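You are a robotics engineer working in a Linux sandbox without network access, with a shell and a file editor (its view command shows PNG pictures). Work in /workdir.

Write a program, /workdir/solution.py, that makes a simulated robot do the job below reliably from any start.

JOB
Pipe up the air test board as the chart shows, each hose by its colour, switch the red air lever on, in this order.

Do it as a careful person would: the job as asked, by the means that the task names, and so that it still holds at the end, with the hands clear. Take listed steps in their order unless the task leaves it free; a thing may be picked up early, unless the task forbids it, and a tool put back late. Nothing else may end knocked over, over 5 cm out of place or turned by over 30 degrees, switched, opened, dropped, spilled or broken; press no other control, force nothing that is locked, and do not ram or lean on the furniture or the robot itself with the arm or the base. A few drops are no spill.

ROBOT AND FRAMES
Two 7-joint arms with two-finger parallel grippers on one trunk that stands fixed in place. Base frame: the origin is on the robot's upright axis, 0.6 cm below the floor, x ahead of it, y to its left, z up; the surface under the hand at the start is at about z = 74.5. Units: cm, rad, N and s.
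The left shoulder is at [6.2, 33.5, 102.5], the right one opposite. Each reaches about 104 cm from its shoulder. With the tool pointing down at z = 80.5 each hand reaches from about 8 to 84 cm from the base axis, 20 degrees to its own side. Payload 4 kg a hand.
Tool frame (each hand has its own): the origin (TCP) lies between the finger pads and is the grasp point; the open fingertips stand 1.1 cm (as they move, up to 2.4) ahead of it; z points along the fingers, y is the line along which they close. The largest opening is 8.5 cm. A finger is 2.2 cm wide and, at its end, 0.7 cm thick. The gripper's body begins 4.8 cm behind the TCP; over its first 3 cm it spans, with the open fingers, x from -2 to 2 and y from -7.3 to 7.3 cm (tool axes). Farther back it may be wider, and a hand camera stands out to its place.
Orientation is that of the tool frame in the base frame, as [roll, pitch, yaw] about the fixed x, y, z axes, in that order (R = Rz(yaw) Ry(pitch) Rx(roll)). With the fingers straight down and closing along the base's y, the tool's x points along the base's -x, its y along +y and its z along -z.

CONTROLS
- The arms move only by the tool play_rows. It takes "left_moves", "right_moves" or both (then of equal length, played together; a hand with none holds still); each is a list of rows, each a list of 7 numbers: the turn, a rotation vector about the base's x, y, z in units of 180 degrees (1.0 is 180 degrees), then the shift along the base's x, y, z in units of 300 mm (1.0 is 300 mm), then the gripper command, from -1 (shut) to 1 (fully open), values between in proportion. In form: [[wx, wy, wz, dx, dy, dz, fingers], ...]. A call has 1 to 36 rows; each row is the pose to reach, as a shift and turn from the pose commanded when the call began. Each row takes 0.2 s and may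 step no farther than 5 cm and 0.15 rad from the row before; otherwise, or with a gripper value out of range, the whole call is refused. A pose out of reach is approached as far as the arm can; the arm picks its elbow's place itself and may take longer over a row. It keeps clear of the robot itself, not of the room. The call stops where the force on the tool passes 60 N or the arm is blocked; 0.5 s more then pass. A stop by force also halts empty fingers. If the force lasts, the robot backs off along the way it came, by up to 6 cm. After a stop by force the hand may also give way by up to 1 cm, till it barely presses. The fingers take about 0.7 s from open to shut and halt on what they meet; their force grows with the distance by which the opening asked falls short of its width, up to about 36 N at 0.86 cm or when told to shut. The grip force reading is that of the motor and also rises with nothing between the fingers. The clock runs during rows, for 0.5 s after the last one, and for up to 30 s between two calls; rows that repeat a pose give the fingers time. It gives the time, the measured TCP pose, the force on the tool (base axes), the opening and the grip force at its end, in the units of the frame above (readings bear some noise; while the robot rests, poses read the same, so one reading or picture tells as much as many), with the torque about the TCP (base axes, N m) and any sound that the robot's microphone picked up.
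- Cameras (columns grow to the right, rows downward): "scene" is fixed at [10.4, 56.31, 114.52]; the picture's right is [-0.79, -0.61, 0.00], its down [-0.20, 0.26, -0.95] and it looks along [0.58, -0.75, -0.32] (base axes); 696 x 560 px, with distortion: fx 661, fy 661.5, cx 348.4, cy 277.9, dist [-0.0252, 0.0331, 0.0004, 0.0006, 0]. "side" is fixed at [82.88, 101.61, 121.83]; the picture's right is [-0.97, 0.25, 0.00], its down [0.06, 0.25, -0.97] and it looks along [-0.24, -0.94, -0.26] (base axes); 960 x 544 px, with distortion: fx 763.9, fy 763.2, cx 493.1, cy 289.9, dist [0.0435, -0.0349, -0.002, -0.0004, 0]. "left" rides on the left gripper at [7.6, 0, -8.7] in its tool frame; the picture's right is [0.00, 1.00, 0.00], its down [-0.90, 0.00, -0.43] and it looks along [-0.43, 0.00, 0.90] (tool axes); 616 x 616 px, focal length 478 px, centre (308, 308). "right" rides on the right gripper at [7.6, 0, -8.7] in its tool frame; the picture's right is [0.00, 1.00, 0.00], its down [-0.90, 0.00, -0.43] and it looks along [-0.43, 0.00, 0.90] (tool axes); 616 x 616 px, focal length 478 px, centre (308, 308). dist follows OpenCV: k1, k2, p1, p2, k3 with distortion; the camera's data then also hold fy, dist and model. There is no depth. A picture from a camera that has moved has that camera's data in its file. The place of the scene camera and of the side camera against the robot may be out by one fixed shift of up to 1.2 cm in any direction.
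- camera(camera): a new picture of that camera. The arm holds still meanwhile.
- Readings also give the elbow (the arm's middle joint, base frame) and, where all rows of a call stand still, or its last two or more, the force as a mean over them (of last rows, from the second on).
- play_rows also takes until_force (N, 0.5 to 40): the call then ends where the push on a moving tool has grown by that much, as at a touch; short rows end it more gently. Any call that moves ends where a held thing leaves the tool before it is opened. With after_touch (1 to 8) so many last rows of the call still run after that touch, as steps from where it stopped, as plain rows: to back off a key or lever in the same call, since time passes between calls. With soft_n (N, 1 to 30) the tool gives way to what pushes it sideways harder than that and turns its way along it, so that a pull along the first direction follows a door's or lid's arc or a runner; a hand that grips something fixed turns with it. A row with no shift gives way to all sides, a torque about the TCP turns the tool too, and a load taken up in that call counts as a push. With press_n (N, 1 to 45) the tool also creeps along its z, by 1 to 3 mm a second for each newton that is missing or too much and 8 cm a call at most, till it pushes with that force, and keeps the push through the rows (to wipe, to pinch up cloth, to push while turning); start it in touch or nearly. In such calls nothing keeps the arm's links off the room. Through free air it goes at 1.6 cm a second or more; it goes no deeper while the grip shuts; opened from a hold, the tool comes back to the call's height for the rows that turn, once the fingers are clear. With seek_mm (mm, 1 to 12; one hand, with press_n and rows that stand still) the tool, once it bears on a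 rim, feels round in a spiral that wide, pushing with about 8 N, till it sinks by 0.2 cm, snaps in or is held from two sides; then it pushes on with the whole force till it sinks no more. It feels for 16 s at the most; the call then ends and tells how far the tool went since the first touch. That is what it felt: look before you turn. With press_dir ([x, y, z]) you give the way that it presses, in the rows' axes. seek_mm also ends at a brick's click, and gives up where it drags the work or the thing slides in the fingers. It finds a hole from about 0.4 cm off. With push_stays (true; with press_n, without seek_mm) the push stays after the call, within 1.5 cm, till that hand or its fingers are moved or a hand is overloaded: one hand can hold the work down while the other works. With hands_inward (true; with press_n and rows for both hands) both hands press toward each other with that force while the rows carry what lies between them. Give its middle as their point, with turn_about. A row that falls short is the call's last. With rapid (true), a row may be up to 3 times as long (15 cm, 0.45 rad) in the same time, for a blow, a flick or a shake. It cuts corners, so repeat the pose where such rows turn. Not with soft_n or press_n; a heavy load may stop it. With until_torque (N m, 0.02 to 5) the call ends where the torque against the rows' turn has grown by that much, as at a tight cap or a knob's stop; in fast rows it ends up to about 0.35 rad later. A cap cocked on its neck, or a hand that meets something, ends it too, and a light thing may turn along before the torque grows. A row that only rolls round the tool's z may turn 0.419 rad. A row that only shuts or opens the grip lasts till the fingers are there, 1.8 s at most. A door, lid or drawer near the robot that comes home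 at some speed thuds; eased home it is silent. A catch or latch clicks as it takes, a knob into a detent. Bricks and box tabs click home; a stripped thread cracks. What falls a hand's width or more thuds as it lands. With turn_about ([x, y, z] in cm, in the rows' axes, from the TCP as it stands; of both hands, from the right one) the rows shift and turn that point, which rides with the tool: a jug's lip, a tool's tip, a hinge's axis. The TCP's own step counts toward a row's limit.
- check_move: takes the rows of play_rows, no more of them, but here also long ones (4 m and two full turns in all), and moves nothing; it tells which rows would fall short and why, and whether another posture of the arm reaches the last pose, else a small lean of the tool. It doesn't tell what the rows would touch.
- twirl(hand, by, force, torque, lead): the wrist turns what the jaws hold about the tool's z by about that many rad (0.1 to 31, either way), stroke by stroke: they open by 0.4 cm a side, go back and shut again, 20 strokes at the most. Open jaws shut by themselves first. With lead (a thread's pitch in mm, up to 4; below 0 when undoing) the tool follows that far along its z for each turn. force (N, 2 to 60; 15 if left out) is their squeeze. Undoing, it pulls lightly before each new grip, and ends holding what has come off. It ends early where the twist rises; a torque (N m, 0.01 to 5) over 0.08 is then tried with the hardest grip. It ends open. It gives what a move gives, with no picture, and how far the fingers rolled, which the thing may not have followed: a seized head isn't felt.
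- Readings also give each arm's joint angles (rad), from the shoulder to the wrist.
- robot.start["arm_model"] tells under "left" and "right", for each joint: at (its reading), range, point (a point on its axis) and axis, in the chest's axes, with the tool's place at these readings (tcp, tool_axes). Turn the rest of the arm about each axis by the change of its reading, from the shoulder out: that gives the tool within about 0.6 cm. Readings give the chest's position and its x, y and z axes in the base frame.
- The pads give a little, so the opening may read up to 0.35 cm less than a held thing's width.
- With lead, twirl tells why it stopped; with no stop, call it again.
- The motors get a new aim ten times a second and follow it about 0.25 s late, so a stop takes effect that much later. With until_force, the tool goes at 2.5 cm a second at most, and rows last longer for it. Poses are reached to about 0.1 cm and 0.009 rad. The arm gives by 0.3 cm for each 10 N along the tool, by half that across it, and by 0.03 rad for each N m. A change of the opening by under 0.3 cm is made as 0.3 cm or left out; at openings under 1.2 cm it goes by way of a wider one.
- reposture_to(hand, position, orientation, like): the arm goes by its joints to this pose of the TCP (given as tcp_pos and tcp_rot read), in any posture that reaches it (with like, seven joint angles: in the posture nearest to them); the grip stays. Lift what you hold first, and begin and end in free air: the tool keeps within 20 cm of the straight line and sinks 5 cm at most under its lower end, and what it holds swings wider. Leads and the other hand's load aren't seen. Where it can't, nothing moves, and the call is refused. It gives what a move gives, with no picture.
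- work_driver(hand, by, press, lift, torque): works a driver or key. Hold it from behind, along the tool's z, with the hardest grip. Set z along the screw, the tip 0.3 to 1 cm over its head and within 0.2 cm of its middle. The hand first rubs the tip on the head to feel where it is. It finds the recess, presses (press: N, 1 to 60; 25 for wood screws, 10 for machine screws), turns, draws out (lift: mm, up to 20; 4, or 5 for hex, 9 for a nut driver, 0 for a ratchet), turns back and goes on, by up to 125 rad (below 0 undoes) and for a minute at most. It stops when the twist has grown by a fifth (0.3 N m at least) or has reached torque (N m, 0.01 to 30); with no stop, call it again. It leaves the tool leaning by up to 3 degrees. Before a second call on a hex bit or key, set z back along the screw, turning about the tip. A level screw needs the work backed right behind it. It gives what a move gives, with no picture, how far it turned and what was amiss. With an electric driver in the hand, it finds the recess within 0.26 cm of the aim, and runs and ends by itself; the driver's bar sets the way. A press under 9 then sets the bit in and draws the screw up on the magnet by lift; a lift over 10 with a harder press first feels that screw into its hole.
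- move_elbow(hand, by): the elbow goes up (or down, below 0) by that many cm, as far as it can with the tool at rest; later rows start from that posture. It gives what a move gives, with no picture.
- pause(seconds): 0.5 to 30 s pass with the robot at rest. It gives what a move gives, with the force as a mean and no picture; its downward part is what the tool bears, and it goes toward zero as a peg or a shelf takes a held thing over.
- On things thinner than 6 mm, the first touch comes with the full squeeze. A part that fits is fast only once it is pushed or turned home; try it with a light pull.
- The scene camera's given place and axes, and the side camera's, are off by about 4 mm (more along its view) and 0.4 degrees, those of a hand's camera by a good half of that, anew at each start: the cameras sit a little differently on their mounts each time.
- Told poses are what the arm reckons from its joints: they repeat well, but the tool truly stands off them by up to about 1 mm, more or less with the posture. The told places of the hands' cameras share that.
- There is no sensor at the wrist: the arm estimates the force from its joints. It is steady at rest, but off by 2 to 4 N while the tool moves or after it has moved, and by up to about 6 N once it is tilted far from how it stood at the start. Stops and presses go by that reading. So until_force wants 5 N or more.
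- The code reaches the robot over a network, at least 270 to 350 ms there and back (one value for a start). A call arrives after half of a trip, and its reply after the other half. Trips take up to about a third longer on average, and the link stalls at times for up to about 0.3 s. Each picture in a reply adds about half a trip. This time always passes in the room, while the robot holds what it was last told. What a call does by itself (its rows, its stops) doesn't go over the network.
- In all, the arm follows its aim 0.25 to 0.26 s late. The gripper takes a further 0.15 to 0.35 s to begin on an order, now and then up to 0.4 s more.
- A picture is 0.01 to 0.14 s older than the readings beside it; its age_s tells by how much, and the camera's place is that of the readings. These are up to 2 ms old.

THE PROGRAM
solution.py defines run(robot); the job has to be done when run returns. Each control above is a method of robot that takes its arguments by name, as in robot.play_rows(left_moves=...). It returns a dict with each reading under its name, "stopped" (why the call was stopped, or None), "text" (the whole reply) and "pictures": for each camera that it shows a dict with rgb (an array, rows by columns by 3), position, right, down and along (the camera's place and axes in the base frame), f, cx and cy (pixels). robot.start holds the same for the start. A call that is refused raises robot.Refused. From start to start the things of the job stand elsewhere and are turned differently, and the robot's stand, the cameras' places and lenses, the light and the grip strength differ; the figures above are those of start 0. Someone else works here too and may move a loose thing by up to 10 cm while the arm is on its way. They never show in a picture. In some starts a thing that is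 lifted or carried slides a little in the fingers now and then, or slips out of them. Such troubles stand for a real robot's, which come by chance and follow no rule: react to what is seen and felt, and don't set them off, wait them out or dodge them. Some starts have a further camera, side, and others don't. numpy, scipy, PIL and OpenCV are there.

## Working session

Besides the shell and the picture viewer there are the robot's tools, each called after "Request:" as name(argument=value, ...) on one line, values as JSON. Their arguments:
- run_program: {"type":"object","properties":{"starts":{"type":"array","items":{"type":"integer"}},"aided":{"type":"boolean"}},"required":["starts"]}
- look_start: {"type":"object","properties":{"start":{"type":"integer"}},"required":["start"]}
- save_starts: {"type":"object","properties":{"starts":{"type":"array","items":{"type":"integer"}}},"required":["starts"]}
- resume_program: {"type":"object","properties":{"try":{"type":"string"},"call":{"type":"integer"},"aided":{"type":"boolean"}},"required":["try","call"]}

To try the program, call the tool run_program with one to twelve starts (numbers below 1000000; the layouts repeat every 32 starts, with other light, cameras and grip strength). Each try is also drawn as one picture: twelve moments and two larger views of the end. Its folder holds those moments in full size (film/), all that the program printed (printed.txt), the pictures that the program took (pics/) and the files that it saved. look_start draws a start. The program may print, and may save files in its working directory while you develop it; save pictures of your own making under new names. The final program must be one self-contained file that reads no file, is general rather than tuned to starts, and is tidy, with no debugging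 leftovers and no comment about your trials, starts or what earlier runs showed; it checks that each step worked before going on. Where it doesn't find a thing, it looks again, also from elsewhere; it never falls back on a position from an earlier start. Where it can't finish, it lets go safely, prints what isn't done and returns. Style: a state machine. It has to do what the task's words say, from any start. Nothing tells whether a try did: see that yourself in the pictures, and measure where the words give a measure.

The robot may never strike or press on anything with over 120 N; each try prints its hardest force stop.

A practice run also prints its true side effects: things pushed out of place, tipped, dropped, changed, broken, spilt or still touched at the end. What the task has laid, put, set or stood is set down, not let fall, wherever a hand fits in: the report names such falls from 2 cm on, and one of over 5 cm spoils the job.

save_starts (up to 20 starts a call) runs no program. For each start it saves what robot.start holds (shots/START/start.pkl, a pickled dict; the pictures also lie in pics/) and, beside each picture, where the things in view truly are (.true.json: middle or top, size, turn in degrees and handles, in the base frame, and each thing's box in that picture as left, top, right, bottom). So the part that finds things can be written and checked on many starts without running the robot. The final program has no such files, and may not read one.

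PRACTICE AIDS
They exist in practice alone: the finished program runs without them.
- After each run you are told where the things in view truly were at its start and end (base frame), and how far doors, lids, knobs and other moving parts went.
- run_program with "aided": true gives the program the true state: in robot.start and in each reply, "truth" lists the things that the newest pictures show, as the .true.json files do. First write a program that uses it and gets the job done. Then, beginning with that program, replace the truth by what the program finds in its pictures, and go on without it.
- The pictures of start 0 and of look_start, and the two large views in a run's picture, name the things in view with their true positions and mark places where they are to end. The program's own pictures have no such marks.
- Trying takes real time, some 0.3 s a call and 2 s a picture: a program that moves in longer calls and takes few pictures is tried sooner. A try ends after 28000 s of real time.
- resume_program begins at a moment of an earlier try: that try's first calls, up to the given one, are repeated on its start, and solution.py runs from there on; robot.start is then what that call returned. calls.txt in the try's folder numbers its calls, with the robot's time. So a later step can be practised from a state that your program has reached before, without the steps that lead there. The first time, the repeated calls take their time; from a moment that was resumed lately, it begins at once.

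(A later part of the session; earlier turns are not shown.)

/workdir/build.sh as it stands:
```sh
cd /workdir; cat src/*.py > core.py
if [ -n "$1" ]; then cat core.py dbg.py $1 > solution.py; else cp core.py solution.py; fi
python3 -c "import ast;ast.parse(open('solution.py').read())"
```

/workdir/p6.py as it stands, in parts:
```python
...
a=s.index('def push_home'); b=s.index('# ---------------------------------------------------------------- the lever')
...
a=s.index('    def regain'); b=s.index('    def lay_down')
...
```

Request:
run_program(starts=[0,3,6,29], aided=true)

```text
start 0: the program ran to its end; ended at 542 s after 236 calls; force stops 0; side effects: none; picture: runs/020_start0/film.png
truly, at the start (base frame, cm): yellow hose middle [66.0, 4.0, 75.0]; yellow hose plug middle [57.0, 6.8, 75.2], turned -90.0 degrees; yellow hose plug middle [57.0, 1.2, 75.2], turned -90.0 degrees; blue hose middle [53.2, 11.3, 75.2]; blue hose plug middle [44.6, 14.2, 75.2], turned -96.0 degrees; blue hose plug middle [44.0, 8.7, 75.2], turned -96.0 degrees; green hose middle [61.4, 13.7, 75.0]; green hose plug middle [53.5, 18.6, 75.2], turned -105.0 degrees; green hose plug middle [52.0, 13.2, 75.2], turned -105.0 degrees; red hose middle [70.4, -40.5, 75.0]; red hose plug middle [61.0, -39.8, 75.2], turned -77.0 degrees; red hose plug middle [62.3, -45.3, 75.2], turned -77.0 degrees; black hose middle [61.9, -56.1, 75.0]; black hose plug middle [55.0, -49.7, 75.2], turned -116.0 degrees; black hose plug middle [52.6, -54.7, 75.2], turned -116.0 degrees; red air lever middle [63.8, -8.2, 80.6], turned to 0.0 degrees (shut 0.0, open 90.0)
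truly, at the end (base frame, cm): yellow hose middle [57.7, -15.2, 88.8]; yellow hose plug middle [61.8, -11.8, 80.0], turned -163.0 degrees; yellow hose plug middle [53.3, -18.0, 80.0], turned -123.0 degrees; blue hose middle [36.9, -21.9, 75.2]; blue hose plug middle [38.8, -30.7, 75.2], turned 179.0 degrees; blue hose plug middle [34.0, -30.9, 75.2], turned -176.0 degrees; green hose middle [61.4, 13.7, 75.0]; green hose plug middle [53.5, 18.6, 75.2], turned -105.0 degrees; green hose plug middle [52.0, 13.2, 75.2], turned -105.0 degrees; red hose middle [70.4, -40.5, 75.0]; red hose plug middle [61.0, -39.8, 75.2], turned -77.0 degrees; red hose plug middle [62.3, -45.3, 75.2], turned -77.0 degrees; black hose middle [61.9, -56.1, 75.0]; black hose plug middle [55.0, -49.7, 75.2], turned -116.0 degrees; black hose plug middle [52.6, -54.7, 75.2], turned -116.0 degrees; red air lever middle [63.8, -8.2, 80.6], turned to 0.0 degrees (shut 0.0, open 90.0)
truly, parts that move: red air lever turns from 0 (shut) to 90 (open) degrees: 0 at the start, 0 to 0 on the way, 0 at the end
#177 blue plug_in: the plug did not go home in port A
#216 blue plug_in: the plug did not go home in port A
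Not done: the blue hose is not piped up.
Not done: the green hose is not piped up.
Not done: the red hose is not piped up.
Not done: the black hose is not piped up.
Not done: the air is not on.
piped 1 air False

start 3: the program ran to its end; ended at 264 s after 102 calls; force stops 0; side effects: none; picture: runs/020_start3/film.png
truly, at the start (base frame, cm): yellow hose middle [50.8, 15.6, 75.8]; yellow hose plug middle [41.6, 14.4, 75.5], turned -66.0 degrees; yellow hose plug middle [44.0, 9.3, 75.3], turned -65.0 degrees; blue hose middle [67.5, 25.8, 75.0]; blue hose plug middle [58.1, 26.3, 75.3], turned -75.0 degrees; blue hose plug middle [59.5, 20.9, 75.3], turned -76.0 degrees; green hose middle [59.9, 32.9, 75.0]; green hose plug middle [52.7, 38.8, 75.3], turned -112.0 degrees; green hose plug middle [50.6, 33.6, 75.3], turned -112.0 degrees; red hose middle [51.6, -19.9, 75.0]; red hose plug middle [43.9, -13.8, 75.3], turned -100.0 degrees; red hose plug middle [43.0, -19.3, 75.3], turned -99.0 degrees; black hose middle [68.4, -32.3, 75.0]; black hose plug middle [59.2, -34.4, 75.3], turned -60.0 degrees; black hose plug middle [62.0, -39.2, 75.3], turned -60.0 degrees; red air lever middle [64.4, 9.1, 80.7], turned to 0.0 degrees (shut 0.0, open 90.0)
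truly, at the end (base frame, cm): yellow hose middle [55.1, 13.5, 77.0]; yellow hose plug middle [46.6, 11.6, 75.7], turned 87.0 degrees; yellow hose plug middle [46.5, 13.8, 75.4], turned 104.0 degrees; blue hose middle [67.5, 25.8, 75.0]; blue hose plug middle [58.1, 26.3, 75.3], turned -75.0 degrees; blue hose plug middle [59.5, 20.9, 75.3], turned -76.0 degrees; green hose middle [59.9, 32.9, 75.0]; green hose plug middle [52.7, 38.8, 75.3], turned -112.0 degrees; green hose plug middle [50.6, 33.6, 75.3], turned -112.0 degrees; red hose middle [51.6, -19.9, 75.0]; red hose plug middle [43.9, -13.8, 75.3], turned -100.0 degrees; red hose plug middle [43.0, -19.3, 75.3], turned -99.0 degrees; black hose middle [68.4, -32.3, 75.0]; black hose plug middle [59.2, -34.4, 75.3], turned -60.0 degrees; black hose plug middle [62.0, -39.2, 75.3], turned -60.0 degrees; red air lever middle [64.4, 9.1, 80.7], turned to 0.0 degrees (shut 0.0, open 90.0)
truly, parts that move: red air lever turns from 0 (shut) to 90 (open) degrees: 0 at the start, 0 to 0 on the way, 0 at the end
carry: test
bad: test
bad: test
bad: test
bad: test
Not done: the yellow hose is not piped up.
Not done: the blue hose is not piped up.
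Not done: the green hose is not piped up.
Not done: the red hose is not piped up.
Not done: the black hose is not piped up.
Not done: the air is not on.
piped 0 air False

start 6: the program ran to its end; ended at 356 s after 151 calls; force stops 0; side effects: none; picture: runs/020_start6/film.png
truly, at the start (base frame, cm): yellow hose middle [53.4, 7.5, 75.2]; yellow hose plug middle [44.8, 9.8, 75.2], turned -94.0 degrees; yellow hose plug middle [44.3, 4.2, 75.2], turned -95.0 degrees; blue hose middle [60.4, 13.7, 75.0]; blue hose plug middle [51.1, 15.0, 75.2], turned -81.0 degrees; blue hose plug middle [52.0, 9.5, 75.2], turned -81.0 degrees; green hose middle [61.0, 35.1, 75.0]; green hose plug middle [51.6, 34.4, 75.2], turned -69.0 degrees; green hose plug middle [53.6, 29.2, 75.2], turned -69.0 degrees; red hose middle [59.7, -35.9, 75.0]; red hose plug middle [50.7, -33.1, 75.2], turned -90.0 degrees; red hose plug middle [50.7, -38.7, 75.2], turned -90.0 degrees; black hose middle [52.3, -42.8, 75.0]; black hose plug middle [42.7, -44.1, 75.2], turned -58.0 degrees; black hose plug middle [45.7, -48.8, 75.2], turned -58.0 degrees; red air lever middle [63.0, -3.5, 80.6], turned to 0.0 degrees (shut 0.0, open 90.0)
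truly, at the end (base frame, cm): yellow hose middle [41.7, 0.4, 75.0]; yellow hose plug middle [49.1, 7.1, 75.2], turned 142.0 degrees; yellow hose plug middle [38.7, 10.5, 75.2], turned 171.0 degrees; blue hose middle [60.4, 13.7, 75.0]; blue hose plug middle [51.1, 15.0, 75.2], turned -81.0 degrees; blue hose plug middle [52.0, 9.6, 75.2], turned -83.0 degrees; green hose middle [61.0, 35.1, 75.0]; green hose plug middle [51.6, 34.4, 75.2], turned -69.0 degrees; green hose plug middle [53.6, 29.2, 75.2], turned -69.0 degrees; red hose middle [59.7, -35.9, 75.0]; red hose plug middle [50.7, -33.1, 75.2], turned -90.0 degrees; red hose plug middle [50.7, -38.7, 75.2], turned -90.0 degrees; black hose middle [52.3, -42.8, 75.0]; black hose plug middle [42.7, -44.1, 75.2], turned -58.0 degrees; black hose plug middle [45.7, -48.8, 75.2], turned -58.0 degrees; red air lever middle [63.0, -3.5, 80.6], turned to 0.0 degrees (shut 0.0, open 90.0)
truly, parts that move: red air lever turns from 0 (shut) to 90 (open) degrees: 0 at the start, 0 to 0 on the way, 0 at the end
#39 yellow hold_out: the free plug does not show
#58 yellow hold_out: the free plug does not show
#77 yellow hold_out: the free plug does not show
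#114 yellow hold_out: the free plug does not show
#133 yellow hold_out: the free plug does not show
Not done: the yellow hose is not piped up.
Not done: the blue hose is not piped up.
Not done: the green hose is not piped up.
Not done: the red hose is not piped up.
Not done: the black hose is not piped up.
Not done: the air is not on.
piped 0 air False

start 29: the program ran to its end; ended at 1266 s after 556 calls; force stops 0; side effects: none; picture: runs/020_start29/film.png
truly, at the start (base frame, cm): yellow hose middle [54.8, 6.8, 77.7]; yellow hose plug middle [49.2, 13.7, 75.6], turned -120.0 degrees; yellow hose plug middle [46.4, 8.8, 75.6], turned -120.0 degrees; blue hose middle [72.5, 20.6, 75.3]; blue hose plug middle [63.3, 22.6, 75.6], turned -85.0 degrees; blue hose plug middle [63.7, 17.1, 75.6], turned -85.0 degrees; green hose middle [57.2, 24.8, 75.3]; green hose plug middle [49.3, 28.6, 75.6], turned -108.0 degrees; green hose plug middle [47.6, 23.2, 75.6], turned -108.0 degrees; red hose middle [74.8, -33.0, 75.3]; red hose plug middle [69.0, -25.6, 75.6], turned -125.0 degrees; red hose plug middle [65.8, -30.1, 75.6], turned -125.0 degrees; black hose middle [74.8, -41.9, 75.3]; black hose plug middle [66.8, -37.2, 75.6], turned -103.0 degrees; black hose plug middle [65.5, -42.6, 75.6], turned -103.0 degrees; red air lever middle [68.2, 5.1, 81.0], turned to 0.0 degrees (shut 0.0, open 90.0)
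truly, at the end (base frame, cm): yellow hose middle [61.8, -0.6, 88.9]; yellow hose plug middle [66.2, 1.5, 80.3], turned -155.0 degrees; yellow hose plug middle [57.9, -4.8, 80.3], turned -132.0 degrees; blue hose middle [66.3, 1.6, 88.5]; blue hose plug middle [74.1, -1.2, 80.3], turned 180.0 degrees; blue hose plug middle [58.4, 4.0, 80.3], turned -163.0 degrees; green hose middle [60.5, -7.5, 88.4]; green hose plug middle [65.5, -12.1, 80.3], turned 92.0 degrees; green hose plug middle [58.1, -0.4, 80.3], turned 131.0 degrees; red hose middle [65.0, -12.7, 88.3]; red hose plug middle [57.6, -9.2, 80.3], turned 10.0 degrees; red hose plug middle [73.3, -15.2, 80.3], turned -3.0 degrees; black hose middle [61.4, -14.7, 89.2]; black hose plug middle [57.4, -13.6, 80.3], turned 7.0 degrees; black hose plug middle [65.2, -16.5, 80.3], turned -1.0 degrees; red air lever middle [66.6, 7.0, 81.0], turned to 90.0 degrees (shut 0.0, open 90.0)
truly, parts that move: red air lever turns from 0 (shut) to 90 (open) degrees: 0 at the start, 0 to 90 on the way, 90 at the end
#123 blue pick: the hose is not where it was seen
All hoses are piped up and the air is on.
piped 5 air True
```

```bash
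cd /workdir && sh build.sh && rm -rf src_v4 && cp -r src src_v4 && md5sum solution.py && python3 -m pyflakes solution.py; grep -n -i "truth\|pickle\|open(\|log(" solution.py
```

```text
6c914bbffc93d2b0b8626f230bc7805e  solution.py
174:        tint = np.log(smooth[..., ::2] / smooth[..., 1:2])
359:    light = view.at(np.log(np.maximum(view.light, 0.3)), sheet.points)
python3.13: No module named pyflakes
```

Request:
run_program(starts=[100,101,102,103,104,105,106,107,108,109,110,111])

```text
start 100: the program ran to its end; ended at 1211 s after 530 calls; force stops 0; side effects: none; picture: runs/021_start100/film.png
truly, at the start (base frame, cm): yellow hose middle [54.9, -17.9, 75.9]; yellow hose plug middle [48.6, -14.5, 75.3], turned -126.0 degrees; yellow hose plug middle [45.3, -19.1, 75.3], turned -125.0 degrees; blue hose middle [84.7, 0.1, 75.0]; blue hose plug middle [75.2, -0.3, 75.3], turned -71.0 degrees; blue hose plug middle [77.4, -5.5, 75.3], turned -71.0 degrees; green hose middle [82.3, 8.6, 75.0]; green hose plug middle [73.3, 11.0, 75.3], turned -88.0 degrees; green hose plug middle [73.3, 5.4, 75.3], turned -87.0 degrees; red hose middle [59.9, -54.7, 75.0]; red hose plug middle [52.4, -49.0, 75.3], turned -110.0 degrees; red hose plug middle [50.5, -54.3, 75.3], turned -110.0 degrees; black hose middle [67.3, -62.5, 75.0]; black hose plug middle [58.5, -59.3, 75.3], turned -94.0 degrees; black hose plug middle [58.1, -64.8, 75.3], turned -94.0 degrees; red air lever middle [69.5, -22.4, 80.7], turned to 0.0 degrees (shut 0.0, open 90.0)
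truly, at the end (base frame, cm): yellow hose middle [60.9, -30.1, 87.9]; yellow hose plug middle [57.8, -30.7, 80.0], turned 64.0 degrees; yellow hose plug middle [67.0, -25.6, 80.0], turned 23.0 degrees; blue hose middle [67.2, -25.5, 88.2]; blue hose plug middle [59.6, -22.1, 80.0], turned -22.0 degrees; blue hose plug middle [74.3, -29.5, 80.0], turned -21.0 degrees; green hose middle [60.9, -32.8, 88.5]; green hose plug middle [64.2, -38.9, 80.0], turned 96.0 degrees; green hose plug middle [58.7, -26.4, 80.0], turned 139.0 degrees; red hose middle [64.2, -38.8, 88.2]; red hose plug middle [56.9, -35.0, 80.0], turned -3.0 degrees; red hose plug middle [71.5, -43.2, 80.0], turned -12.0 degrees; black hose middle [59.8, -41.0, 88.9]; black hose plug middle [56.0, -39.3, 80.0], turned -14.0 degrees; black hose plug middle [63.3, -43.3, 80.0], turned -12.0 degrees; red air lever middle [68.1, -20.3, 80.7], turned to 90.0 degrees (shut 0.0, open 90.0)
truly, parts that move: red air lever turns from 0 (shut) to 90 (open) degrees: 0 at the start, 0 to 90 on the way, 90 at the end
All hoses are piped up and the air is on.

start 101: the program ran to its end; ended at 1198 s after 531 calls; force stops 0; side effects: none; picture: runs/021_start101/film.png
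truly, at the start (base frame, cm): yellow hose middle [78.6, 13.5, 77.1]; yellow hose plug middle [70.4, 15.9, 74.8], turned -91.0 degrees; yellow hose plug middle [70.3, 10.3, 74.8], turned -91.0 degrees; blue hose middle [65.2, 18.1, 74.5]; blue hose plug middle [57.6, 21.1, 74.8], turned -110.0 degrees; blue hose plug middle [55.6, 15.9, 74.8], turned -110.0 degrees; green hose middle [54.3, 28.1, 74.5]; green hose plug middle [49.0, 35.8, 74.8], turned -129.0 degrees; green hose plug middle [45.5, 31.5, 74.8], turned -129.0 degrees; red hose middle [51.0, -24.8, 74.5]; red hose plug middle [45.2, -16.8, 74.8], turned -109.0 degrees; red hose plug middle [43.5, -22.1, 74.8], turned -108.0 degrees; black hose middle [56.8, -46.1, 74.5]; black hose plug middle [50.1, -39.5, 74.8], turned -118.0 degrees; black hose plug middle [47.5, -44.5, 74.8], turned -118.0 degrees; red air lever middle [67.6, 1.9, 80.2], turned to 0.0 degrees (shut 0.0, open 90.0)
truly, at the end (base frame, cm): yellow hose middle [61.4, -1.8, 86.0]; yellow hose plug middle [65.4, -1.7, 79.5], turned -158.0 degrees; yellow hose plug middle [56.8, -7.7, 79.5], turned -128.0 degrees; blue hose middle [65.9, -0.7, 87.4]; blue hose plug middle [73.1, -4.7, 79.5], turned -178.0 degrees; blue hose plug middle [57.6, 1.1, 79.5], turned -158.0 degrees; green hose middle [60.2, -9.3, 88.0]; green hose plug middle [64.1, -15.2, 79.5], turned 123.0 degrees; green hose plug middle [57.2, -3.3, 79.5], turned 133.0 degrees; red hose middle [65.0, -15.5, 87.2]; red hose plug middle [56.4, -12.0, 79.5], turned 6.0 degrees; red hose plug middle [71.8, -18.6, 79.5], turned -8.0 degrees; black hose middle [59.9, -17.8, 88.4]; black hose plug middle [56.0, -16.4, 79.5], turned 6.0 degrees; black hose plug middle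 [63.7, -19.6, 79.5], turned -6.0 degrees; red air lever middle [65.9, 3.8, 80.2], turned to 90.0 degrees (shut 0.0, open 90.0)
truly, parts that move: red air lever turns from 0 (shut) to 90 (open) degrees: 0 at the start, 0 to 90 on the way, 90 at the end
All hoses are piped up and the air is on.

start 102: the program ran to its end; ended at 1494 s after 652 calls; force stops 0; side effects: none; picture: runs/021_start102/film.png
truly, at the start (base frame, cm): yellow hose middle [53.4, 7.5, 74.3]; yellow hose plug middle [44.8, 9.8, 74.4], turned -94.0 degrees; yellow hose plug middle [44.3, 4.2, 74.4], turned -95.0 degrees; blue hose middle [60.4, 13.7, 74.1]; blue hose plug middle [51.1, 15.0, 74.4], turned -81.0 degrees; blue hose plug middle [52.0, 9.5, 74.4], turned -81.0 degrees; green hose middle [61.0, 35.1, 74.1]; green hose plug middle [51.6, 34.4, 74.4], turned -69.0 degrees; green hose plug middle [53.6, 29.2, 74.4], turned -69.0 degrees; red hose middle [59.7, -35.9, 74.1]; red hose plug middle [50.7, -33.1, 74.4], turned -90.0 degrees; red hose plug middle [50.7, -38.7, 74.4], turned -90.0 degrees; black hose middle [52.3, -42.8, 74.1]; black hose plug middle [42.7, -44.1, 74.4], turned -58.0 degrees; black hose plug middle [45.7, -48.8, 74.4], turned -58.0 degrees; red air lever middle [63.0, -3.5, 79.7], turned to 0.0 degrees (shut 0.0, open 90.0)
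truly, at the end (base frame, cm): yellow hose middle [58.1, -10.4, 87.8]; yellow hose plug middle [61.2, -7.1, 79.1], turned -157.0 degrees; yellow hose plug middle [53.1, -13.8, 79.1], turned -126.0 degrees; blue hose middle [61.0, -7.6, 87.2]; blue hose plug middle [69.1, -9.5, 79.1], turned 179.0 degrees; blue hose plug middle [53.2, -5.0, 79.1], turned -170.0 degrees; green hose middle [56.8, -15.2, 87.6]; green hose plug middle [60.9, -20.7, 79.1], turned 139.0 degrees; green hose plug middle [53.1, -9.4, 79.1], turned 140.0 degrees; red hose middle [61.0, -21.2, 87.2]; red hose plug middle [68.9, -23.5, 79.1], turned -173.0 degrees; red hose plug middle [53.0, -18.2, 79.1], turned -162.0 degrees; black hose middle [58.0, -24.0, 87.9]; black hose plug middle [53.0, -22.6, 79.1], turned 4.0 degrees; black hose plug middle [60.9, -25.1, 79.1], turned -2.0 degrees; red air lever middle [61.2, -1.6, 79.7], turned to 90.0 degrees (shut 0.0, open 90.0)
truly, parts that move: red air lever turns from 0 (shut) to 90 (open) degrees: 0 at the start, 0 to 90 on the way, 90 at the end
line_up: a move was stopped (stopped in row 14 (left hand): the held thing left the tool; the commanded pose is now the measured one)
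carry: the right hand has lost its hold
carry: a move was stopped (stopped in row 1 (left hand): the held thing left the tool; the commanded pose is now the measured one)
All hoses are piped up and the air is on.

start 103: the program ran to its end; ended at 1151 s after 514 calls; force stops 0; side effects: none; picture: runs/021_start103/film.png
truly, at the start (base frame, cm): yellow hose middle [68.6, 13.5, 73.9]; yellow hose plug middle [60.3, 18.0, 74.2], turned -101.0 degrees; yellow hose plug middle [59.2, 12.5, 74.2], turned -101.0 degrees; blue hose middle [50.2, 20.0, 74.2]; blue hose plug middle [43.8, 26.4, 74.2], turned -123.0 degrees; blue hose plug middle [40.7, 21.7, 74.2], turned -123.0 degrees; green hose middle [59.9, 26.7, 73.9]; green hose plug middle [50.6, 25.7, 74.2], turned -67.0 degrees; green hose plug middle [52.8, 20.5, 74.2], turned -67.0 degrees; red hose middle [50.1, -24.4, 73.9]; red hose plug middle [44.6, -16.4, 74.2], turned -106.0 degrees; red hose plug middle [43.2, -21.8, 74.2], turned -105.0 degrees; black hose middle [63.6, -43.0, 73.9]; black hose plug middle [56.9, -36.5, 74.2], turned -117.0 degrees; black hose plug middle [54.3, -41.4, 74.2], turned -117.0 degrees; red air lever middle [63.6, 3.7, 79.6], turned to 0.0 degrees (shut 0.0, open 90.0)
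truly, at the end (base frame, cm): yellow hose middle [57.8, -3.5, 87.7]; yellow hose plug middle [61.6, 0.1, 78.9], turned -126.0 degrees; yellow hose plug middle [53.3, -6.3, 78.9], turned -68.0 degrees; blue hose middle [62.0, -0.1, 87.0]; blue hose plug middle [69.5, -2.6, 78.9], turned -178.0 degrees; blue hose plug middle [53.8, 2.5, 78.9], turned -161.0 degrees; green hose middle [56.9, -7.8, 87.4]; green hose plug middle [60.9, -13.4, 78.9], turned 125.0 degrees; green hose plug middle [53.5, -1.9, 78.9], turned 145.0 degrees; red hose middle [62.0, -13.8, 86.1]; red hose plug middle [53.1, -10.7, 78.9], turned 8.0 degrees; red hose plug middle [68.8, -16.5, 78.9], turned 0.0 degrees; black hose middle [56.9, -16.2, 87.8]; black hose plug middle [52.9, -15.0, 78.9], turned 3.0 degrees; black hose plug middle [60.7, -17.9, 78.9], turned -3.0 degrees; red air lever middle [61.9, 5.6, 79.6], turned to 90.0 degrees (shut 0.0, open 90.0)
truly, parts that move: red air lever turns from 0 (shut) to 90 (open) degrees: 0 at the start, 0 to 90 on the way, 90 at the end
All hoses are piped up and the air is on.

start 104: the program ran to its end; ended at 1446 s after 651 calls; force stops 0; side effects: none; picture: runs/021_start104/film.png
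truly, at the start (base frame, cm): yellow hose middle [57.5, 14.8, 77.0]; yellow hose plug middle [51.0, 20.2, 75.7], turned -124.0 degrees; yellow hose plug middle [48.0, 15.4, 75.5], turned -123.0 degrees; blue hose middle [62.8, 37.1, 75.8]; blue hose plug middle [56.1, 30.3, 75.5], turned -25.0 degrees; blue hose plug middle [61.4, 27.9, 75.5], turned -26.0 degrees; green hose middle [63.6, 37.9, 75.2]; green hose plug middle [56.8, 44.2, 75.5], turned -115.0 degrees; green hose plug middle [54.3, 39.2, 75.5], turned -116.0 degrees; red hose middle [59.2, -23.3, 75.2]; red hose plug middle [51.0, -18.6, 75.5], turned -103.0 degrees; red hose plug middle [49.8, -24.0, 75.5], turned -103.0 degrees; black hose middle [50.9, -33.7, 75.2]; black hose plug middle [43.0, -28.7, 75.5], turned -106.0 degrees; black hose plug middle [41.5, -34.1, 75.5], turned -106.0 degrees; red air lever middle [65.6, 9.7, 80.8], turned to 0.0 degrees (shut 0.0, open 90.0)
truly, at the end (base frame, cm): yellow hose middle [58.8, 7.2, 84.4]; yellow hose plug middle [63.6, 6.1, 80.2], turned -125.0 degrees; yellow hose plug middle [55.2, -0.2, 80.2], turned -101.0 degrees; blue hose middle [63.4, 5.5, 88.3]; blue hose plug middle [71.4, 3.3, 80.2], turned 177.0 degrees; blue hose plug middle [55.7, 8.5, 80.2], turned -153.0 degrees; green hose middle [58.8, -1.8, 88.7]; green hose plug middle [62.8, -7.5, 80.2], turned 136.0 degrees; green hose plug middle [55.5, 4.1, 80.2], turned 147.0 degrees; red hose middle [62.8, -7.6, 88.3]; red hose plug middle [55.0, -4.6, 80.2], turned 27.0 degrees; red hose plug middle [70.6, -10.7, 80.2], turned 1.0 degrees; black hose middle [58.7, -10.2, 89.1]; black hose plug middle [54.7, -9.0, 80.2], turned 9.0 degrees; black hose plug middle [62.5, -11.9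, 80.2], turned -2.0 degrees; red air lever middle [63.9, 11.5, 80.8], turned to 90.0 degrees (shut 0.0, open 90.0)
truly, parts that move: red air lever turns from 0 (shut) to 90 (open) degrees: 0 at the start, 0 to 90 on the way, 90 at the end
let_go: the right hand has lost its hold
carry: a move was stopped (stopped in row 11 (left hand): the held thing left the tool; the commanded pose is now the measured one)
carry: the right hand has lost its hold
All hoses are piped up and the air is on.

start 105: the program ran to its end; ended at 1215 s after 547 calls; force stops 0; side effects: none; picture: runs/021_start105/film.png
truly, at the start (base frame, cm): yellow hose middle [55.1, 5.6, 74.2]; yellow hose plug middle [47.0, 7.9, 73.7], turned -85.0 degrees; yellow hose plug middle [47.4, 2.3, 73.7], turned -86.0 degrees; blue hose middle [70.1, 24.3, 73.5]; blue hose plug middle [62.8, 30.2, 73.7], turned -111.0 degrees; blue hose plug middle [60.7, 24.9, 73.7], turned -111.0 degrees; green hose middle [61.8, 35.0, 73.5]; green hose plug middle [52.5, 36.2, 73.7], turned -80.0 degrees; green hose plug middle [53.4, 30.7, 73.7], turned -80.0 degrees; red hose middle [62.7, -27.3, 73.5]; red hose plug middle [54.0, -23.7, 73.7], turned -95.0 degrees; red hose plug middle [53.5, -29.3, 73.7], turned -95.0 degrees; black hose middle [84.4, -37.3, 73.5]; black hose plug middle [76.1, -32.8, 73.7], turned -101.0 degrees; black hose plug middle [75.0, -38.3, 73.7], turned -101.0 degrees; red air lever middle [70.2, 6.3, 79.1], turned to 0.0 degrees (shut 0.0, open 90.0)
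truly, at the end (base frame, cm): yellow hose middle [65.4, -1.9, 86.4]; yellow hose plug middle [68.9, 2.4, 78.4], turned -148.0 degrees; yellow hose plug middle [61.8, -5.4, 78.4], turned -121.0 degrees; blue hose middle [68.9, 1.9, 86.6]; blue hose plug middle [77.1, 1.1, 78.4], turned -171.0 degrees; blue hose plug middle [60.7, 3.4, 78.5], turned -162.0 degrees; green hose middle [65.6, -6.0, 87.0]; green hose plug middle [70.6, -11.1, 78.4], turned 142.0 degrees; green hose plug middle [61.3, -1.0, 78.4], turned 148.0 degrees; red hose middle [70.6, -11.1, 86.6]; red hose plug middle [62.4, -9.7, 78.4], turned 13.0 degrees; red hose plug middle [78.9, -12.8, 78.4], turned 1.0 degrees; black hose middle [67.2, -14.4, 87.3]; black hose plug middle [62.9, -14.1, 78.5], turned -15.0 degrees; black hose plug middle [71.1, -15.5, 78.4], turned -7.0 degrees; red air lever middle [68.2, 7.8, 79.1], turned to 90.0 degrees (shut 0.0, open 90.0)
truly, parts that move: red air lever turns from 0 (shut) to 90 (open) degrees: 0 at the start, 0 to 90 on the way, 90 at the end
All hoses are piped up and the air is on.

start 106: the program ran to its end; ended at 1163 s after 521 calls; force stops 0; side effects: none; picture: runs/021_start106/film.png
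truly, at the start (base frame, cm): yellow hose middle [53.7, 9.0, 75.1]; yellow hose plug middle [45.1, 7.7, 75.4], turned -75.0 degrees; yellow hose plug middle [46.5, 2.3, 75.4], turned -75.0 degrees; blue hose middle [60.8, 24.1, 75.1]; blue hose plug middle [51.4, 23.5, 75.4], turned -69.0 degrees; blue hose plug middle [53.4, 18.3, 75.4], turned -69.0 degrees; green hose middle [49.1, 30.3, 75.1]; green hose plug middle [39.7, 29.7, 75.4], turned -69.0 degrees; green hose plug middle [41.7, 24.4, 75.4], turned -69.0 degrees; red hose middle [57.1, -31.0, 75.1]; red hose plug middle [47.6, -31.3, 75.4], turned -70.0 degrees; red hose plug middle [49.5, -36.6, 75.4], turned -70.0 degrees; black hose middle [69.7, -37.6, 75.1]; black hose plug middle [60.6, -39.9, 75.4], turned -59.0 degrees; black hose plug middle [63.5, -44.7, 75.4], turned -59.0 degrees; red air lever middle [65.7, 0.9, 80.8], turned to 0.0 degrees (shut 0.0, open 90.0)
truly, at the end (base frame, cm): yellow hose middle [61.6, -6.2, 88.6]; yellow hose plug middle [64.2, -2.9, 80.1], turned -149.0 degrees; yellow hose plug middle [56.6, -10.2, 80.1], turned -101.0 degrees; blue hose middle [64.1, -3.3, 88.3]; blue hose plug middle [72.3, -4.7, 80.1], turned -178.0 degrees; blue hose plug middle [56.1, -1.4, 80.1], turned -166.0 degrees; green hose middle [60.4, -11.2, 88.6]; green hose plug middle [64.9, -16.5, 80.1], turned 132.0 degrees; green hose plug middle [56.3, -5.8, 80.1], turned 140.0 degrees; red hose middle [64.9, -16.4, 88.2]; red hose plug middle [56.8, -14.6, 80.1], turned 5.0 degrees; red hose plug middle [73.1, -18.7, 80.1], turned 3.0 degrees; black hose middle [61.2, -19.6, 89.0]; black hose plug middle [57.1, -18.9, 80.1], turned 6.0 degrees; black hose plug middle [65.2, -20.9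, 80.1], turned 5.0 degrees; red air lever middle [63.8, 2.6, 80.8], turned to 90.0 degrees (shut 0.0, open 90.0)
truly, parts that move: red air lever turns from 0 (shut) to 90 (open) degrees: 0 at the start, 0 to 90 on the way, 90 at the end
All hoses are piped up and the air is on.

start 107: the program ran to its end; ended at 1322 s after 573 calls; force stops 0; side effects: none; picture: runs/021_start107/film.png
truly, at the start (base frame, cm): yellow hose middle [54.4, 23.8, 75.6]; yellow hose plug middle [45.1, 24.3, 75.2], turned -76.0 degrees; yellow hose plug middle [46.6, 18.9, 75.1], turned -75.0 degrees; blue hose middle [65.8, 34.2, 74.8]; blue hose plug middle [58.7, 40.4, 75.0], turned -114.0 degrees; blue hose plug middle [56.5, 35.2, 75.0], turned -114.0 degrees; green hose middle [62.1, 50.1, 74.8]; green hose plug middle [52.9, 51.5, 75.0], turned -81.0 degrees; green hose plug middle [53.7, 46.0, 75.0], turned -81.0 degrees; red hose middle [58.7, -9.2, 75.5]; red hose plug middle [51.5, -4.2, 75.0], turned -71.0 degrees; red hose plug middle [53.4, -9.5, 75.0], turned -70.0 degrees; black hose middle [66.0, -26.7, 74.8]; black hose plug middle [58.8, -20.7, 75.0], turned -113.0 degrees; black hose plug middle [56.7, -25.8, 75.0], turned -113.0 degrees; red air lever middle [67.5, 18.5, 80.4], turned to 0.0 degrees (shut 0.0, open 90.0)
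truly, at the end (base frame, cm): yellow hose middle [63.7, 10.1, 88.5]; yellow hose plug middle [66.5, 14.5, 79.8], turned -153.0 degrees; yellow hose plug middle [60.1, 6.2, 79.8], turned -117.0 degrees; blue hose middle [66.5, 14.0, 87.9]; blue hose plug middle [74.8, 14.0, 79.8], turned -175.0 degrees; blue hose plug middle [58.3, 14.8, 79.8], turned -149.0 degrees; green hose middle [63.6, 5.8, 88.3]; green hose plug middle [69.3, 1.3, 79.8], turned 152.0 degrees; green hose plug middle [59.2, 10.5, 79.8], turned 176.0 degrees; red hose middle [67.7, -1.2, 83.1]; red hose plug middle [77.7, 0.3, 79.8], turned -163.0 degrees; red hose plug middle [61.0, 2.0, 79.8], turned -66.0 degrees; black hose middle [66.1, -2.5, 88.7]; black hose plug middle [61.9, -2.4, 79.8], turned 31.0 degrees; black hose plug middle [70.3, -3.1, 79.8], turned 18.0 degrees; red air lever middle [65.4, 19.9, 80.4], turned to 90.0 degrees (shut 0.0, open 90.0)
truly, parts that move: red air lever turns from 0 (shut) to 90 (open) degrees: 0 at the start, 0 to 90 on the way, 90 at the end
carry: the left hand has lost its hold
All hoses are piped up and the air is on.

start 108: the program ran to its end; ended at 1148 s after 512 calls; force stops 0; side effects: none; picture: runs/021_start108/film.png
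truly, at the start (base frame, cm): yellow hose middle [53.9, 8.1, 74.3]; yellow hose plug middle [47.6, 10.3, 74.4], turned -120.0 degrees; yellow hose plug middle [44.8, 5.5, 74.4], turned -119.0 degrees; blue hose middle [54.5, 25.5, 75.2]; blue hose plug middle [45.3, 25.2, 74.5], turned -70.0 degrees; blue hose plug middle [47.1, 19.9, 74.6], turned -75.0 degrees; green hose middle [61.7, 27.4, 74.2]; green hose plug middle [54.0, 32.7, 74.4], turned -108.0 degrees; green hose plug middle [52.3, 27.4, 74.4], turned -108.0 degrees; red hose middle [71.3, -33.4, 74.2]; red hose plug middle [64.0, -28.9, 74.4], turned -105.0 degrees; red hose plug middle [62.5, -34.3, 74.4], turned -105.0 degrees; black hose middle [56.4, -42.1, 74.2]; black hose plug middle [47.5, -39.0, 74.4], turned -92.0 degrees; black hose plug middle [47.3, -44.6, 74.4], turned -92.0 degrees; red air lever middle [64.5, 1.3, 79.8], turned to 0.0 degrees (shut 0.0, open 90.0)
truly, at the end (base frame, cm): yellow hose middle [60.4, -4.4, 86.6]; yellow hose plug middle [62.6, -2.4, 79.2], turned -138.0 degrees; yellow hose plug middle [54.3, -8.9, 79.2], turned -85.0 degrees; blue hose middle [63.0, -1.5, 87.2]; blue hose plug middle [70.5, -4.9, 79.2], turned 170.0 degrees; blue hose plug middle [54.6, -0.1, 79.2], turned 178.0 degrees; green hose middle [58.0, -10.3, 87.7]; green hose plug middle [62.1, -15.9, 79.2], turned 126.0 degrees; green hose plug middle [54.5, -4.5, 79.2], turned 137.0 degrees; red hose middle [61.8, -15.7, 86.9]; red hose plug middle [54.2, -13.3, 79.2], turned 3.0 degrees; red hose plug middle [70.0, -18.9, 79.2], turned -2.0 degrees; black hose middle [58.1, -18.7, 88.1]; black hose plug middle [54.0, -17.7, 79.2], turned 5.0 degrees; black hose plug middle [62.0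, -20.3, 79.2], turned 0.0 degrees; red air lever middle [62.7, 3.1, 79.8], turned to 90.0 degrees (shut 0.0, open 90.0)
truly, parts that move: red air lever turns from 0 (shut) to 90 (open) degrees: 0 at the start, 0 to 90 on the way, 90 at the end
All hoses are piped up and the air is on.

start 109: the program ran to its end; ended at 1196 s after 550 calls; force stops 0; side effects: none; picture: runs/021_start109/film.png
truly, at the start (base frame, cm): yellow hose middle [58.4, 9.3, 74.5]; yellow hose plug middle [49.2, 11.4, 74.8], turned -86.0 degrees; yellow hose plug middle [49.6, 5.8, 74.8], turned -86.0 degrees; blue hose middle [59.5, 18.8, 74.5]; blue hose plug middle [50.8, 22.3, 74.8], turned -95.0 degrees; blue hose plug middle [50.3, 16.7, 74.8], turned -95.0 degrees; green hose middle [79.2, 30.0, 74.5]; green hose plug middle [70.0, 31.8, 74.8], turned -84.0 degrees; green hose plug middle [70.6, 26.3, 74.8], turned -84.0 degrees; red hose middle [67.3, -33.1, 74.5]; red hose plug middle [58.0, -31.4, 74.8], turned -83.0 degrees; red hose plug middle [58.7, -37.0, 74.8], turned -83.0 degrees; black hose middle [52.2, -35.5, 74.5]; black hose plug middle [46.6, -27.4, 74.8], turned -112.0 degrees; black hose plug middle [44.5, -32.6, 74.8], turned -112.0 degrees; red air lever middle [66.8, -1.9, 80.2], turned to 0.0 degrees (shut 0.0, open 90.0)
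truly, at the end (base frame, cm): yellow hose middle [61.0, -9.3, 88.3]; yellow hose plug middle [64.8, -5.5, 79.5], turned -159.0 degrees; yellow hose plug middle [56.4, -11.8, 79.5], turned -129.0 degrees; blue hose middle [64.6, -6.0, 87.7]; blue hose plug middle [72.6, -8.3, 79.5], turned 173.0 degrees; blue hose plug middle [56.9, -3.0, 79.5], turned -175.0 degrees; green hose middle [59.8, -13.4, 88.0]; green hose plug middle [63.9, -19.1, 79.5], turned 124.0 degrees; green hose plug middle [56.7, -7.4, 79.5], turned 135.0 degrees; red hose middle [63.9, -19.0, 87.6]; red hose plug middle [56.1, -16.2, 79.5], turned 5.0 degrees; red hose plug middle [71.7, -22.3, 79.5], turned -4.0 degrees; black hose middle [61.7, -22.9, 87.9]; black hose plug middle [55.8, -20.6, 79.5], turned -8.0 degrees; black hose plug middle [63.6, -23.5, 79.5], turned -9.0 degrees; red air lever middle [65.1, 0.0, 80.2], turned to 90.0 degrees (shut 0.0, open 90.0)
truly, parts that move: red air lever turns from 0 (shut) to 90 (open) degrees: 0 at the start, 0 to 90 on the way, 90 at the end
All hoses are piped up and the air is on.

start 110: the program ran to its end; ended at 1185 s after 520 calls; force stops 0; side effects: none; picture: runs/021_start110/film.png
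truly, at the start (base frame, cm): yellow hose middle [62.5, 14.8, 77.7]; yellow hose plug middle [56.2, 20.2, 75.4], turned -117.0 degrees; yellow hose plug middle [54.2, 14.8, 75.1], turned -115.0 degrees; blue hose middle [64.5, 26.9, 74.8]; blue hose plug middle [59.9, 35.1, 75.1], turned -133.0 degrees; blue hose plug middle [56.1, 31.0, 75.1], turned -133.0 degrees; green hose middle [79.9, 38.4, 74.8]; green hose plug middle [71.2, 42.0, 75.1], turned -95.0 degrees; green hose plug middle [70.7, 36.4, 75.1], turned -95.0 degrees; red hose middle [74.6, -27.6, 74.8]; red hose plug middle [67.2, -21.7, 75.1], turned -111.0 degrees; red hose plug middle [65.2, -27.0, 75.1], turned -111.0 degrees; black hose middle [52.1, -24.1, 74.8]; black hose plug middle [42.9, -22.6, 75.1], turned -82.0 degrees; black hose plug middle [43.7, -28.1, 75.1], turned -82.0 degrees; red air lever middle [72.5, 9.2, 80.5], turned to 0.0 degrees (shut 0.0, open 90.0)
truly, at the end (base frame, cm): yellow hose middle [64.9, 6.1, 83.0]; yellow hose plug middle [70.1, 5.8, 79.8], turned -139.0 degrees; yellow hose plug middle [61.1, 0.4, 79.8], turned -130.0 degrees; blue hose middle [69.9, 5.3, 88.0]; blue hose plug middle [77.6, 2.3, 79.8], turned 173.0 degrees; blue hose plug middle [62.6, 9.1, 79.8], turned -158.0 degrees; green hose middle [64.5, -1.6, 88.3]; green hose plug middle [67.9, -7.6, 79.8], turned 120.0 degrees; green hose plug middle [61.8, 4.7, 79.8], turned 139.0 degrees; red hose middle [67.8, -7.5, 87.9]; red hose plug middle [60.4, -3.9, 79.8], turned 9.0 degrees; red hose plug middle [75.3, -11.6, 79.8], turned -10.0 degrees; black hose middle [63.6, -9.8, 88.7]; black hose plug middle [59.7, -8.3, 79.8], turned 12.0 degrees; black hose plug middle [67.2, -11.9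, 79.8], turned -6.0 degrees; red air lever middle [71.0, 11.2, 80.5], turned to 90.0 degrees (shut 0.0, open 90.0)
truly, parts that move: red air lever turns from 0 (shut) to 90 (open) degrees: 0 at the start, 0 to 90 on the way, 90 at the end
All hoses are piped up and the air is on.

start 111: the program ran to its end; ended at 1245 s after 572 calls; force stops 0; side effects: none; picture: runs/021_start111/film.png
truly, at the start (base frame, cm): yellow hose middle [50.8, 18.1, 75.8]; yellow hose plug middle [42.0, 15.2, 75.0], turned -55.0 degrees; yellow hose plug middle [45.2, 10.7, 75.0], turned -55.0 degrees; blue hose middle [55.3, 25.4, 74.8]; blue hose plug middle [46.2, 27.9, 75.0], turned -88.0 degrees; blue hose plug middle [46.4, 22.3, 75.0], turned -88.0 degrees; green hose middle [55.6, 48.0, 74.8]; green hose plug middle [46.4, 45.9, 75.0], turned -60.0 degrees; green hose plug middle [49.3, 41.0, 75.0], turned -60.0 degrees; red hose middle [54.1, -17.8, 74.8]; red hose plug middle [47.3, -11.3, 75.0], turned -118.0 degrees; red hose plug middle [44.7, -16.2, 75.0], turned -118.0 degrees; black hose middle [60.2, -27.6, 74.8]; black hose plug middle [53.0, -21.5, 75.0], turned -113.0 degrees; black hose plug middle [50.8, -26.7, 75.0], turned -113.0 degrees; red air lever middle [65.2, 14.3, 80.4], turned to 0.0 degrees (shut 0.0, open 90.0)
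truly, at the end (base frame, cm): yellow hose middle [60.4, 6.5, 88.5]; yellow hose plug middle [63.6, 10.5, 79.8], turned -152.0 degrees; yellow hose plug middle [56.1, 3.3, 79.7], turned -115.0 degrees; blue hose middle [63.5, 10.1, 88.0]; blue hose plug middle [71.8, 8.7, 79.8], turned 146.0 degrees; blue hose plug middle [55.6, 12.1, 79.7], turned -167.0 degrees; green hose middle [60.0, 2.6, 88.3]; green hose plug middle [55.8, 7.7, 79.7], turned -23.0 degrees; green hose plug middle [64.4, -3.0, 79.8], turned -30.0 degrees; red hose middle [64.4, -3.0, 87.9]; red hose plug middle [56.3, -1.1, 79.8], turned 29.0 degrees; red hose plug middle [72.6, -5.3, 79.8], turned 8.0 degrees; black hose middle [60.7, -6.2, 88.7]; black hose plug middle [56.6, -5.5, 79.7], turned 3.0 degrees; black hose plug middle [64.7, -7.4, 79.8], turned -1.0 degrees; red air lever middle [63.3, 16.0, 80.4], turned to 90.0 degrees (shut 0.0, open 90.0)
truly, parts that move: red air lever turns from 0 (shut) to 90 (open) degrees: 0 at the start, 0 to 90 on the way, 90 at the end
pick: a move was stopped (stopped in row 6 (left hand): the held thing left the tool; the commanded pose is now the measured one)
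let_go: the left hand has lost its hold
All hoses are piped up and the air is on.
```

View /workdir/runs/021_start111/film.png

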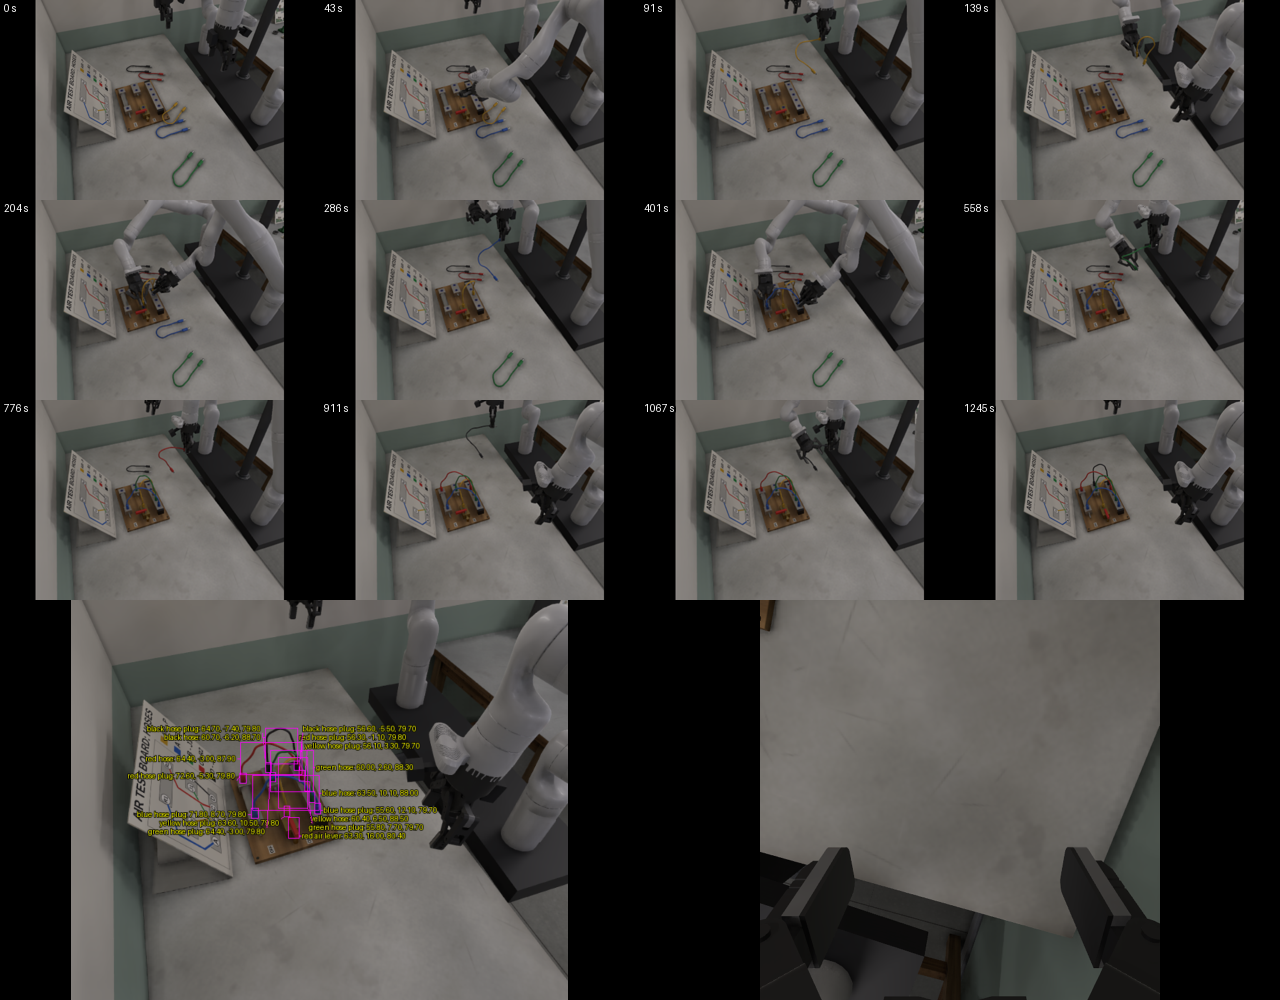

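```bash
cd /workdir && ls runs/021_start111/film runs/021_start111/pics | tail -22; head -5 runs/021_start111/calls.txt; grep -c "" runs/021_start111/calls.txt; grep -il "thud" runs/021_start*/calls.txt; grep -c thud runs/019_start*/log.txt runs/018_start*/log.txt
```

```text
546_right.json
546_right.png
549_right.json
549_right.png
552_right.json
552_right.png
554_right.json
554_right.png
589_right.json
589_right.png
591_right.json
591_right.png
593_right.json
593_right.png
597_left.json
597_left.png
599_left.json
599_left.png
602_left.json
602_left.png
627_left.json
627_left.png
1 5.7 s reposture_to
2 13.8 s reposture_to
3 14.1 s camera
4 17.7 s reposture_to
5 18.0 s camera
572
runs/019_start1/log.txt:0
runs/019_start19/log.txt:0
runs/019_start28/log.txt:0
runs/019_start29/log.txt:0
runs/019_start30/log.txt:0
runs/019_start31/log.txt:0
runs/019_start34/log.txt:0
runs/019_start35/log.txt:0
runs/019_start38/log.txt:0
runs/019_start4/log.txt:0
runs/019_start50/log.txt:0
runs/019_start51/log.txt:0
runs/018_start0/log.txt:0
runs/018_start1/log.txt:0
runs/018_start19/log.txt:0
runs/018_start20/log.txt:0
runs/018_start22/log.txt:0
runs/018_start23/log.txt:0
runs/018_start24/log.txt:0
runs/018_start25/log.txt:0
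runs/018_start26/log.txt:0
runs/018_start27/log.txt:0
runs/018_start4/log.txt:0
runs/018_start5/log.txt:0
```

```bash
cd /workdir && cat > last.py <<'EOF'
import sys,glob,cv2,numpy as np
ims=[]
for d in sorted(glob.glob('runs/%03d_start*'%int(sys.argv[1]))):
    f=sorted(glob.glob(d+'/pics/*.png'),key=lambda f:int(f.split('/')[-1].split('_')[0]))[int(sys.argv[2])]
    im=cv2.imread(f).astype(np.float32); im=np.clip(im*170/np.percentile(im,75),0,255).astype(np.uint8)
    im=cv2.resize(im,(400,400),interpolation=cv2.INTER_AREA); cv2.putText(im,d.split('start')[1],(5,22),0,.7,(0,0,255),2); ims.append(im)
while len(ims)%4: ims.append(ims[0]*0)
cv2.imwrite('v/a.png',np.vstack([np.hstack(ims[i:i+4]) for i in range(0,len(ims),4)]))
EOF
python3 last.py 21 -1
```

```text
(no output)
```

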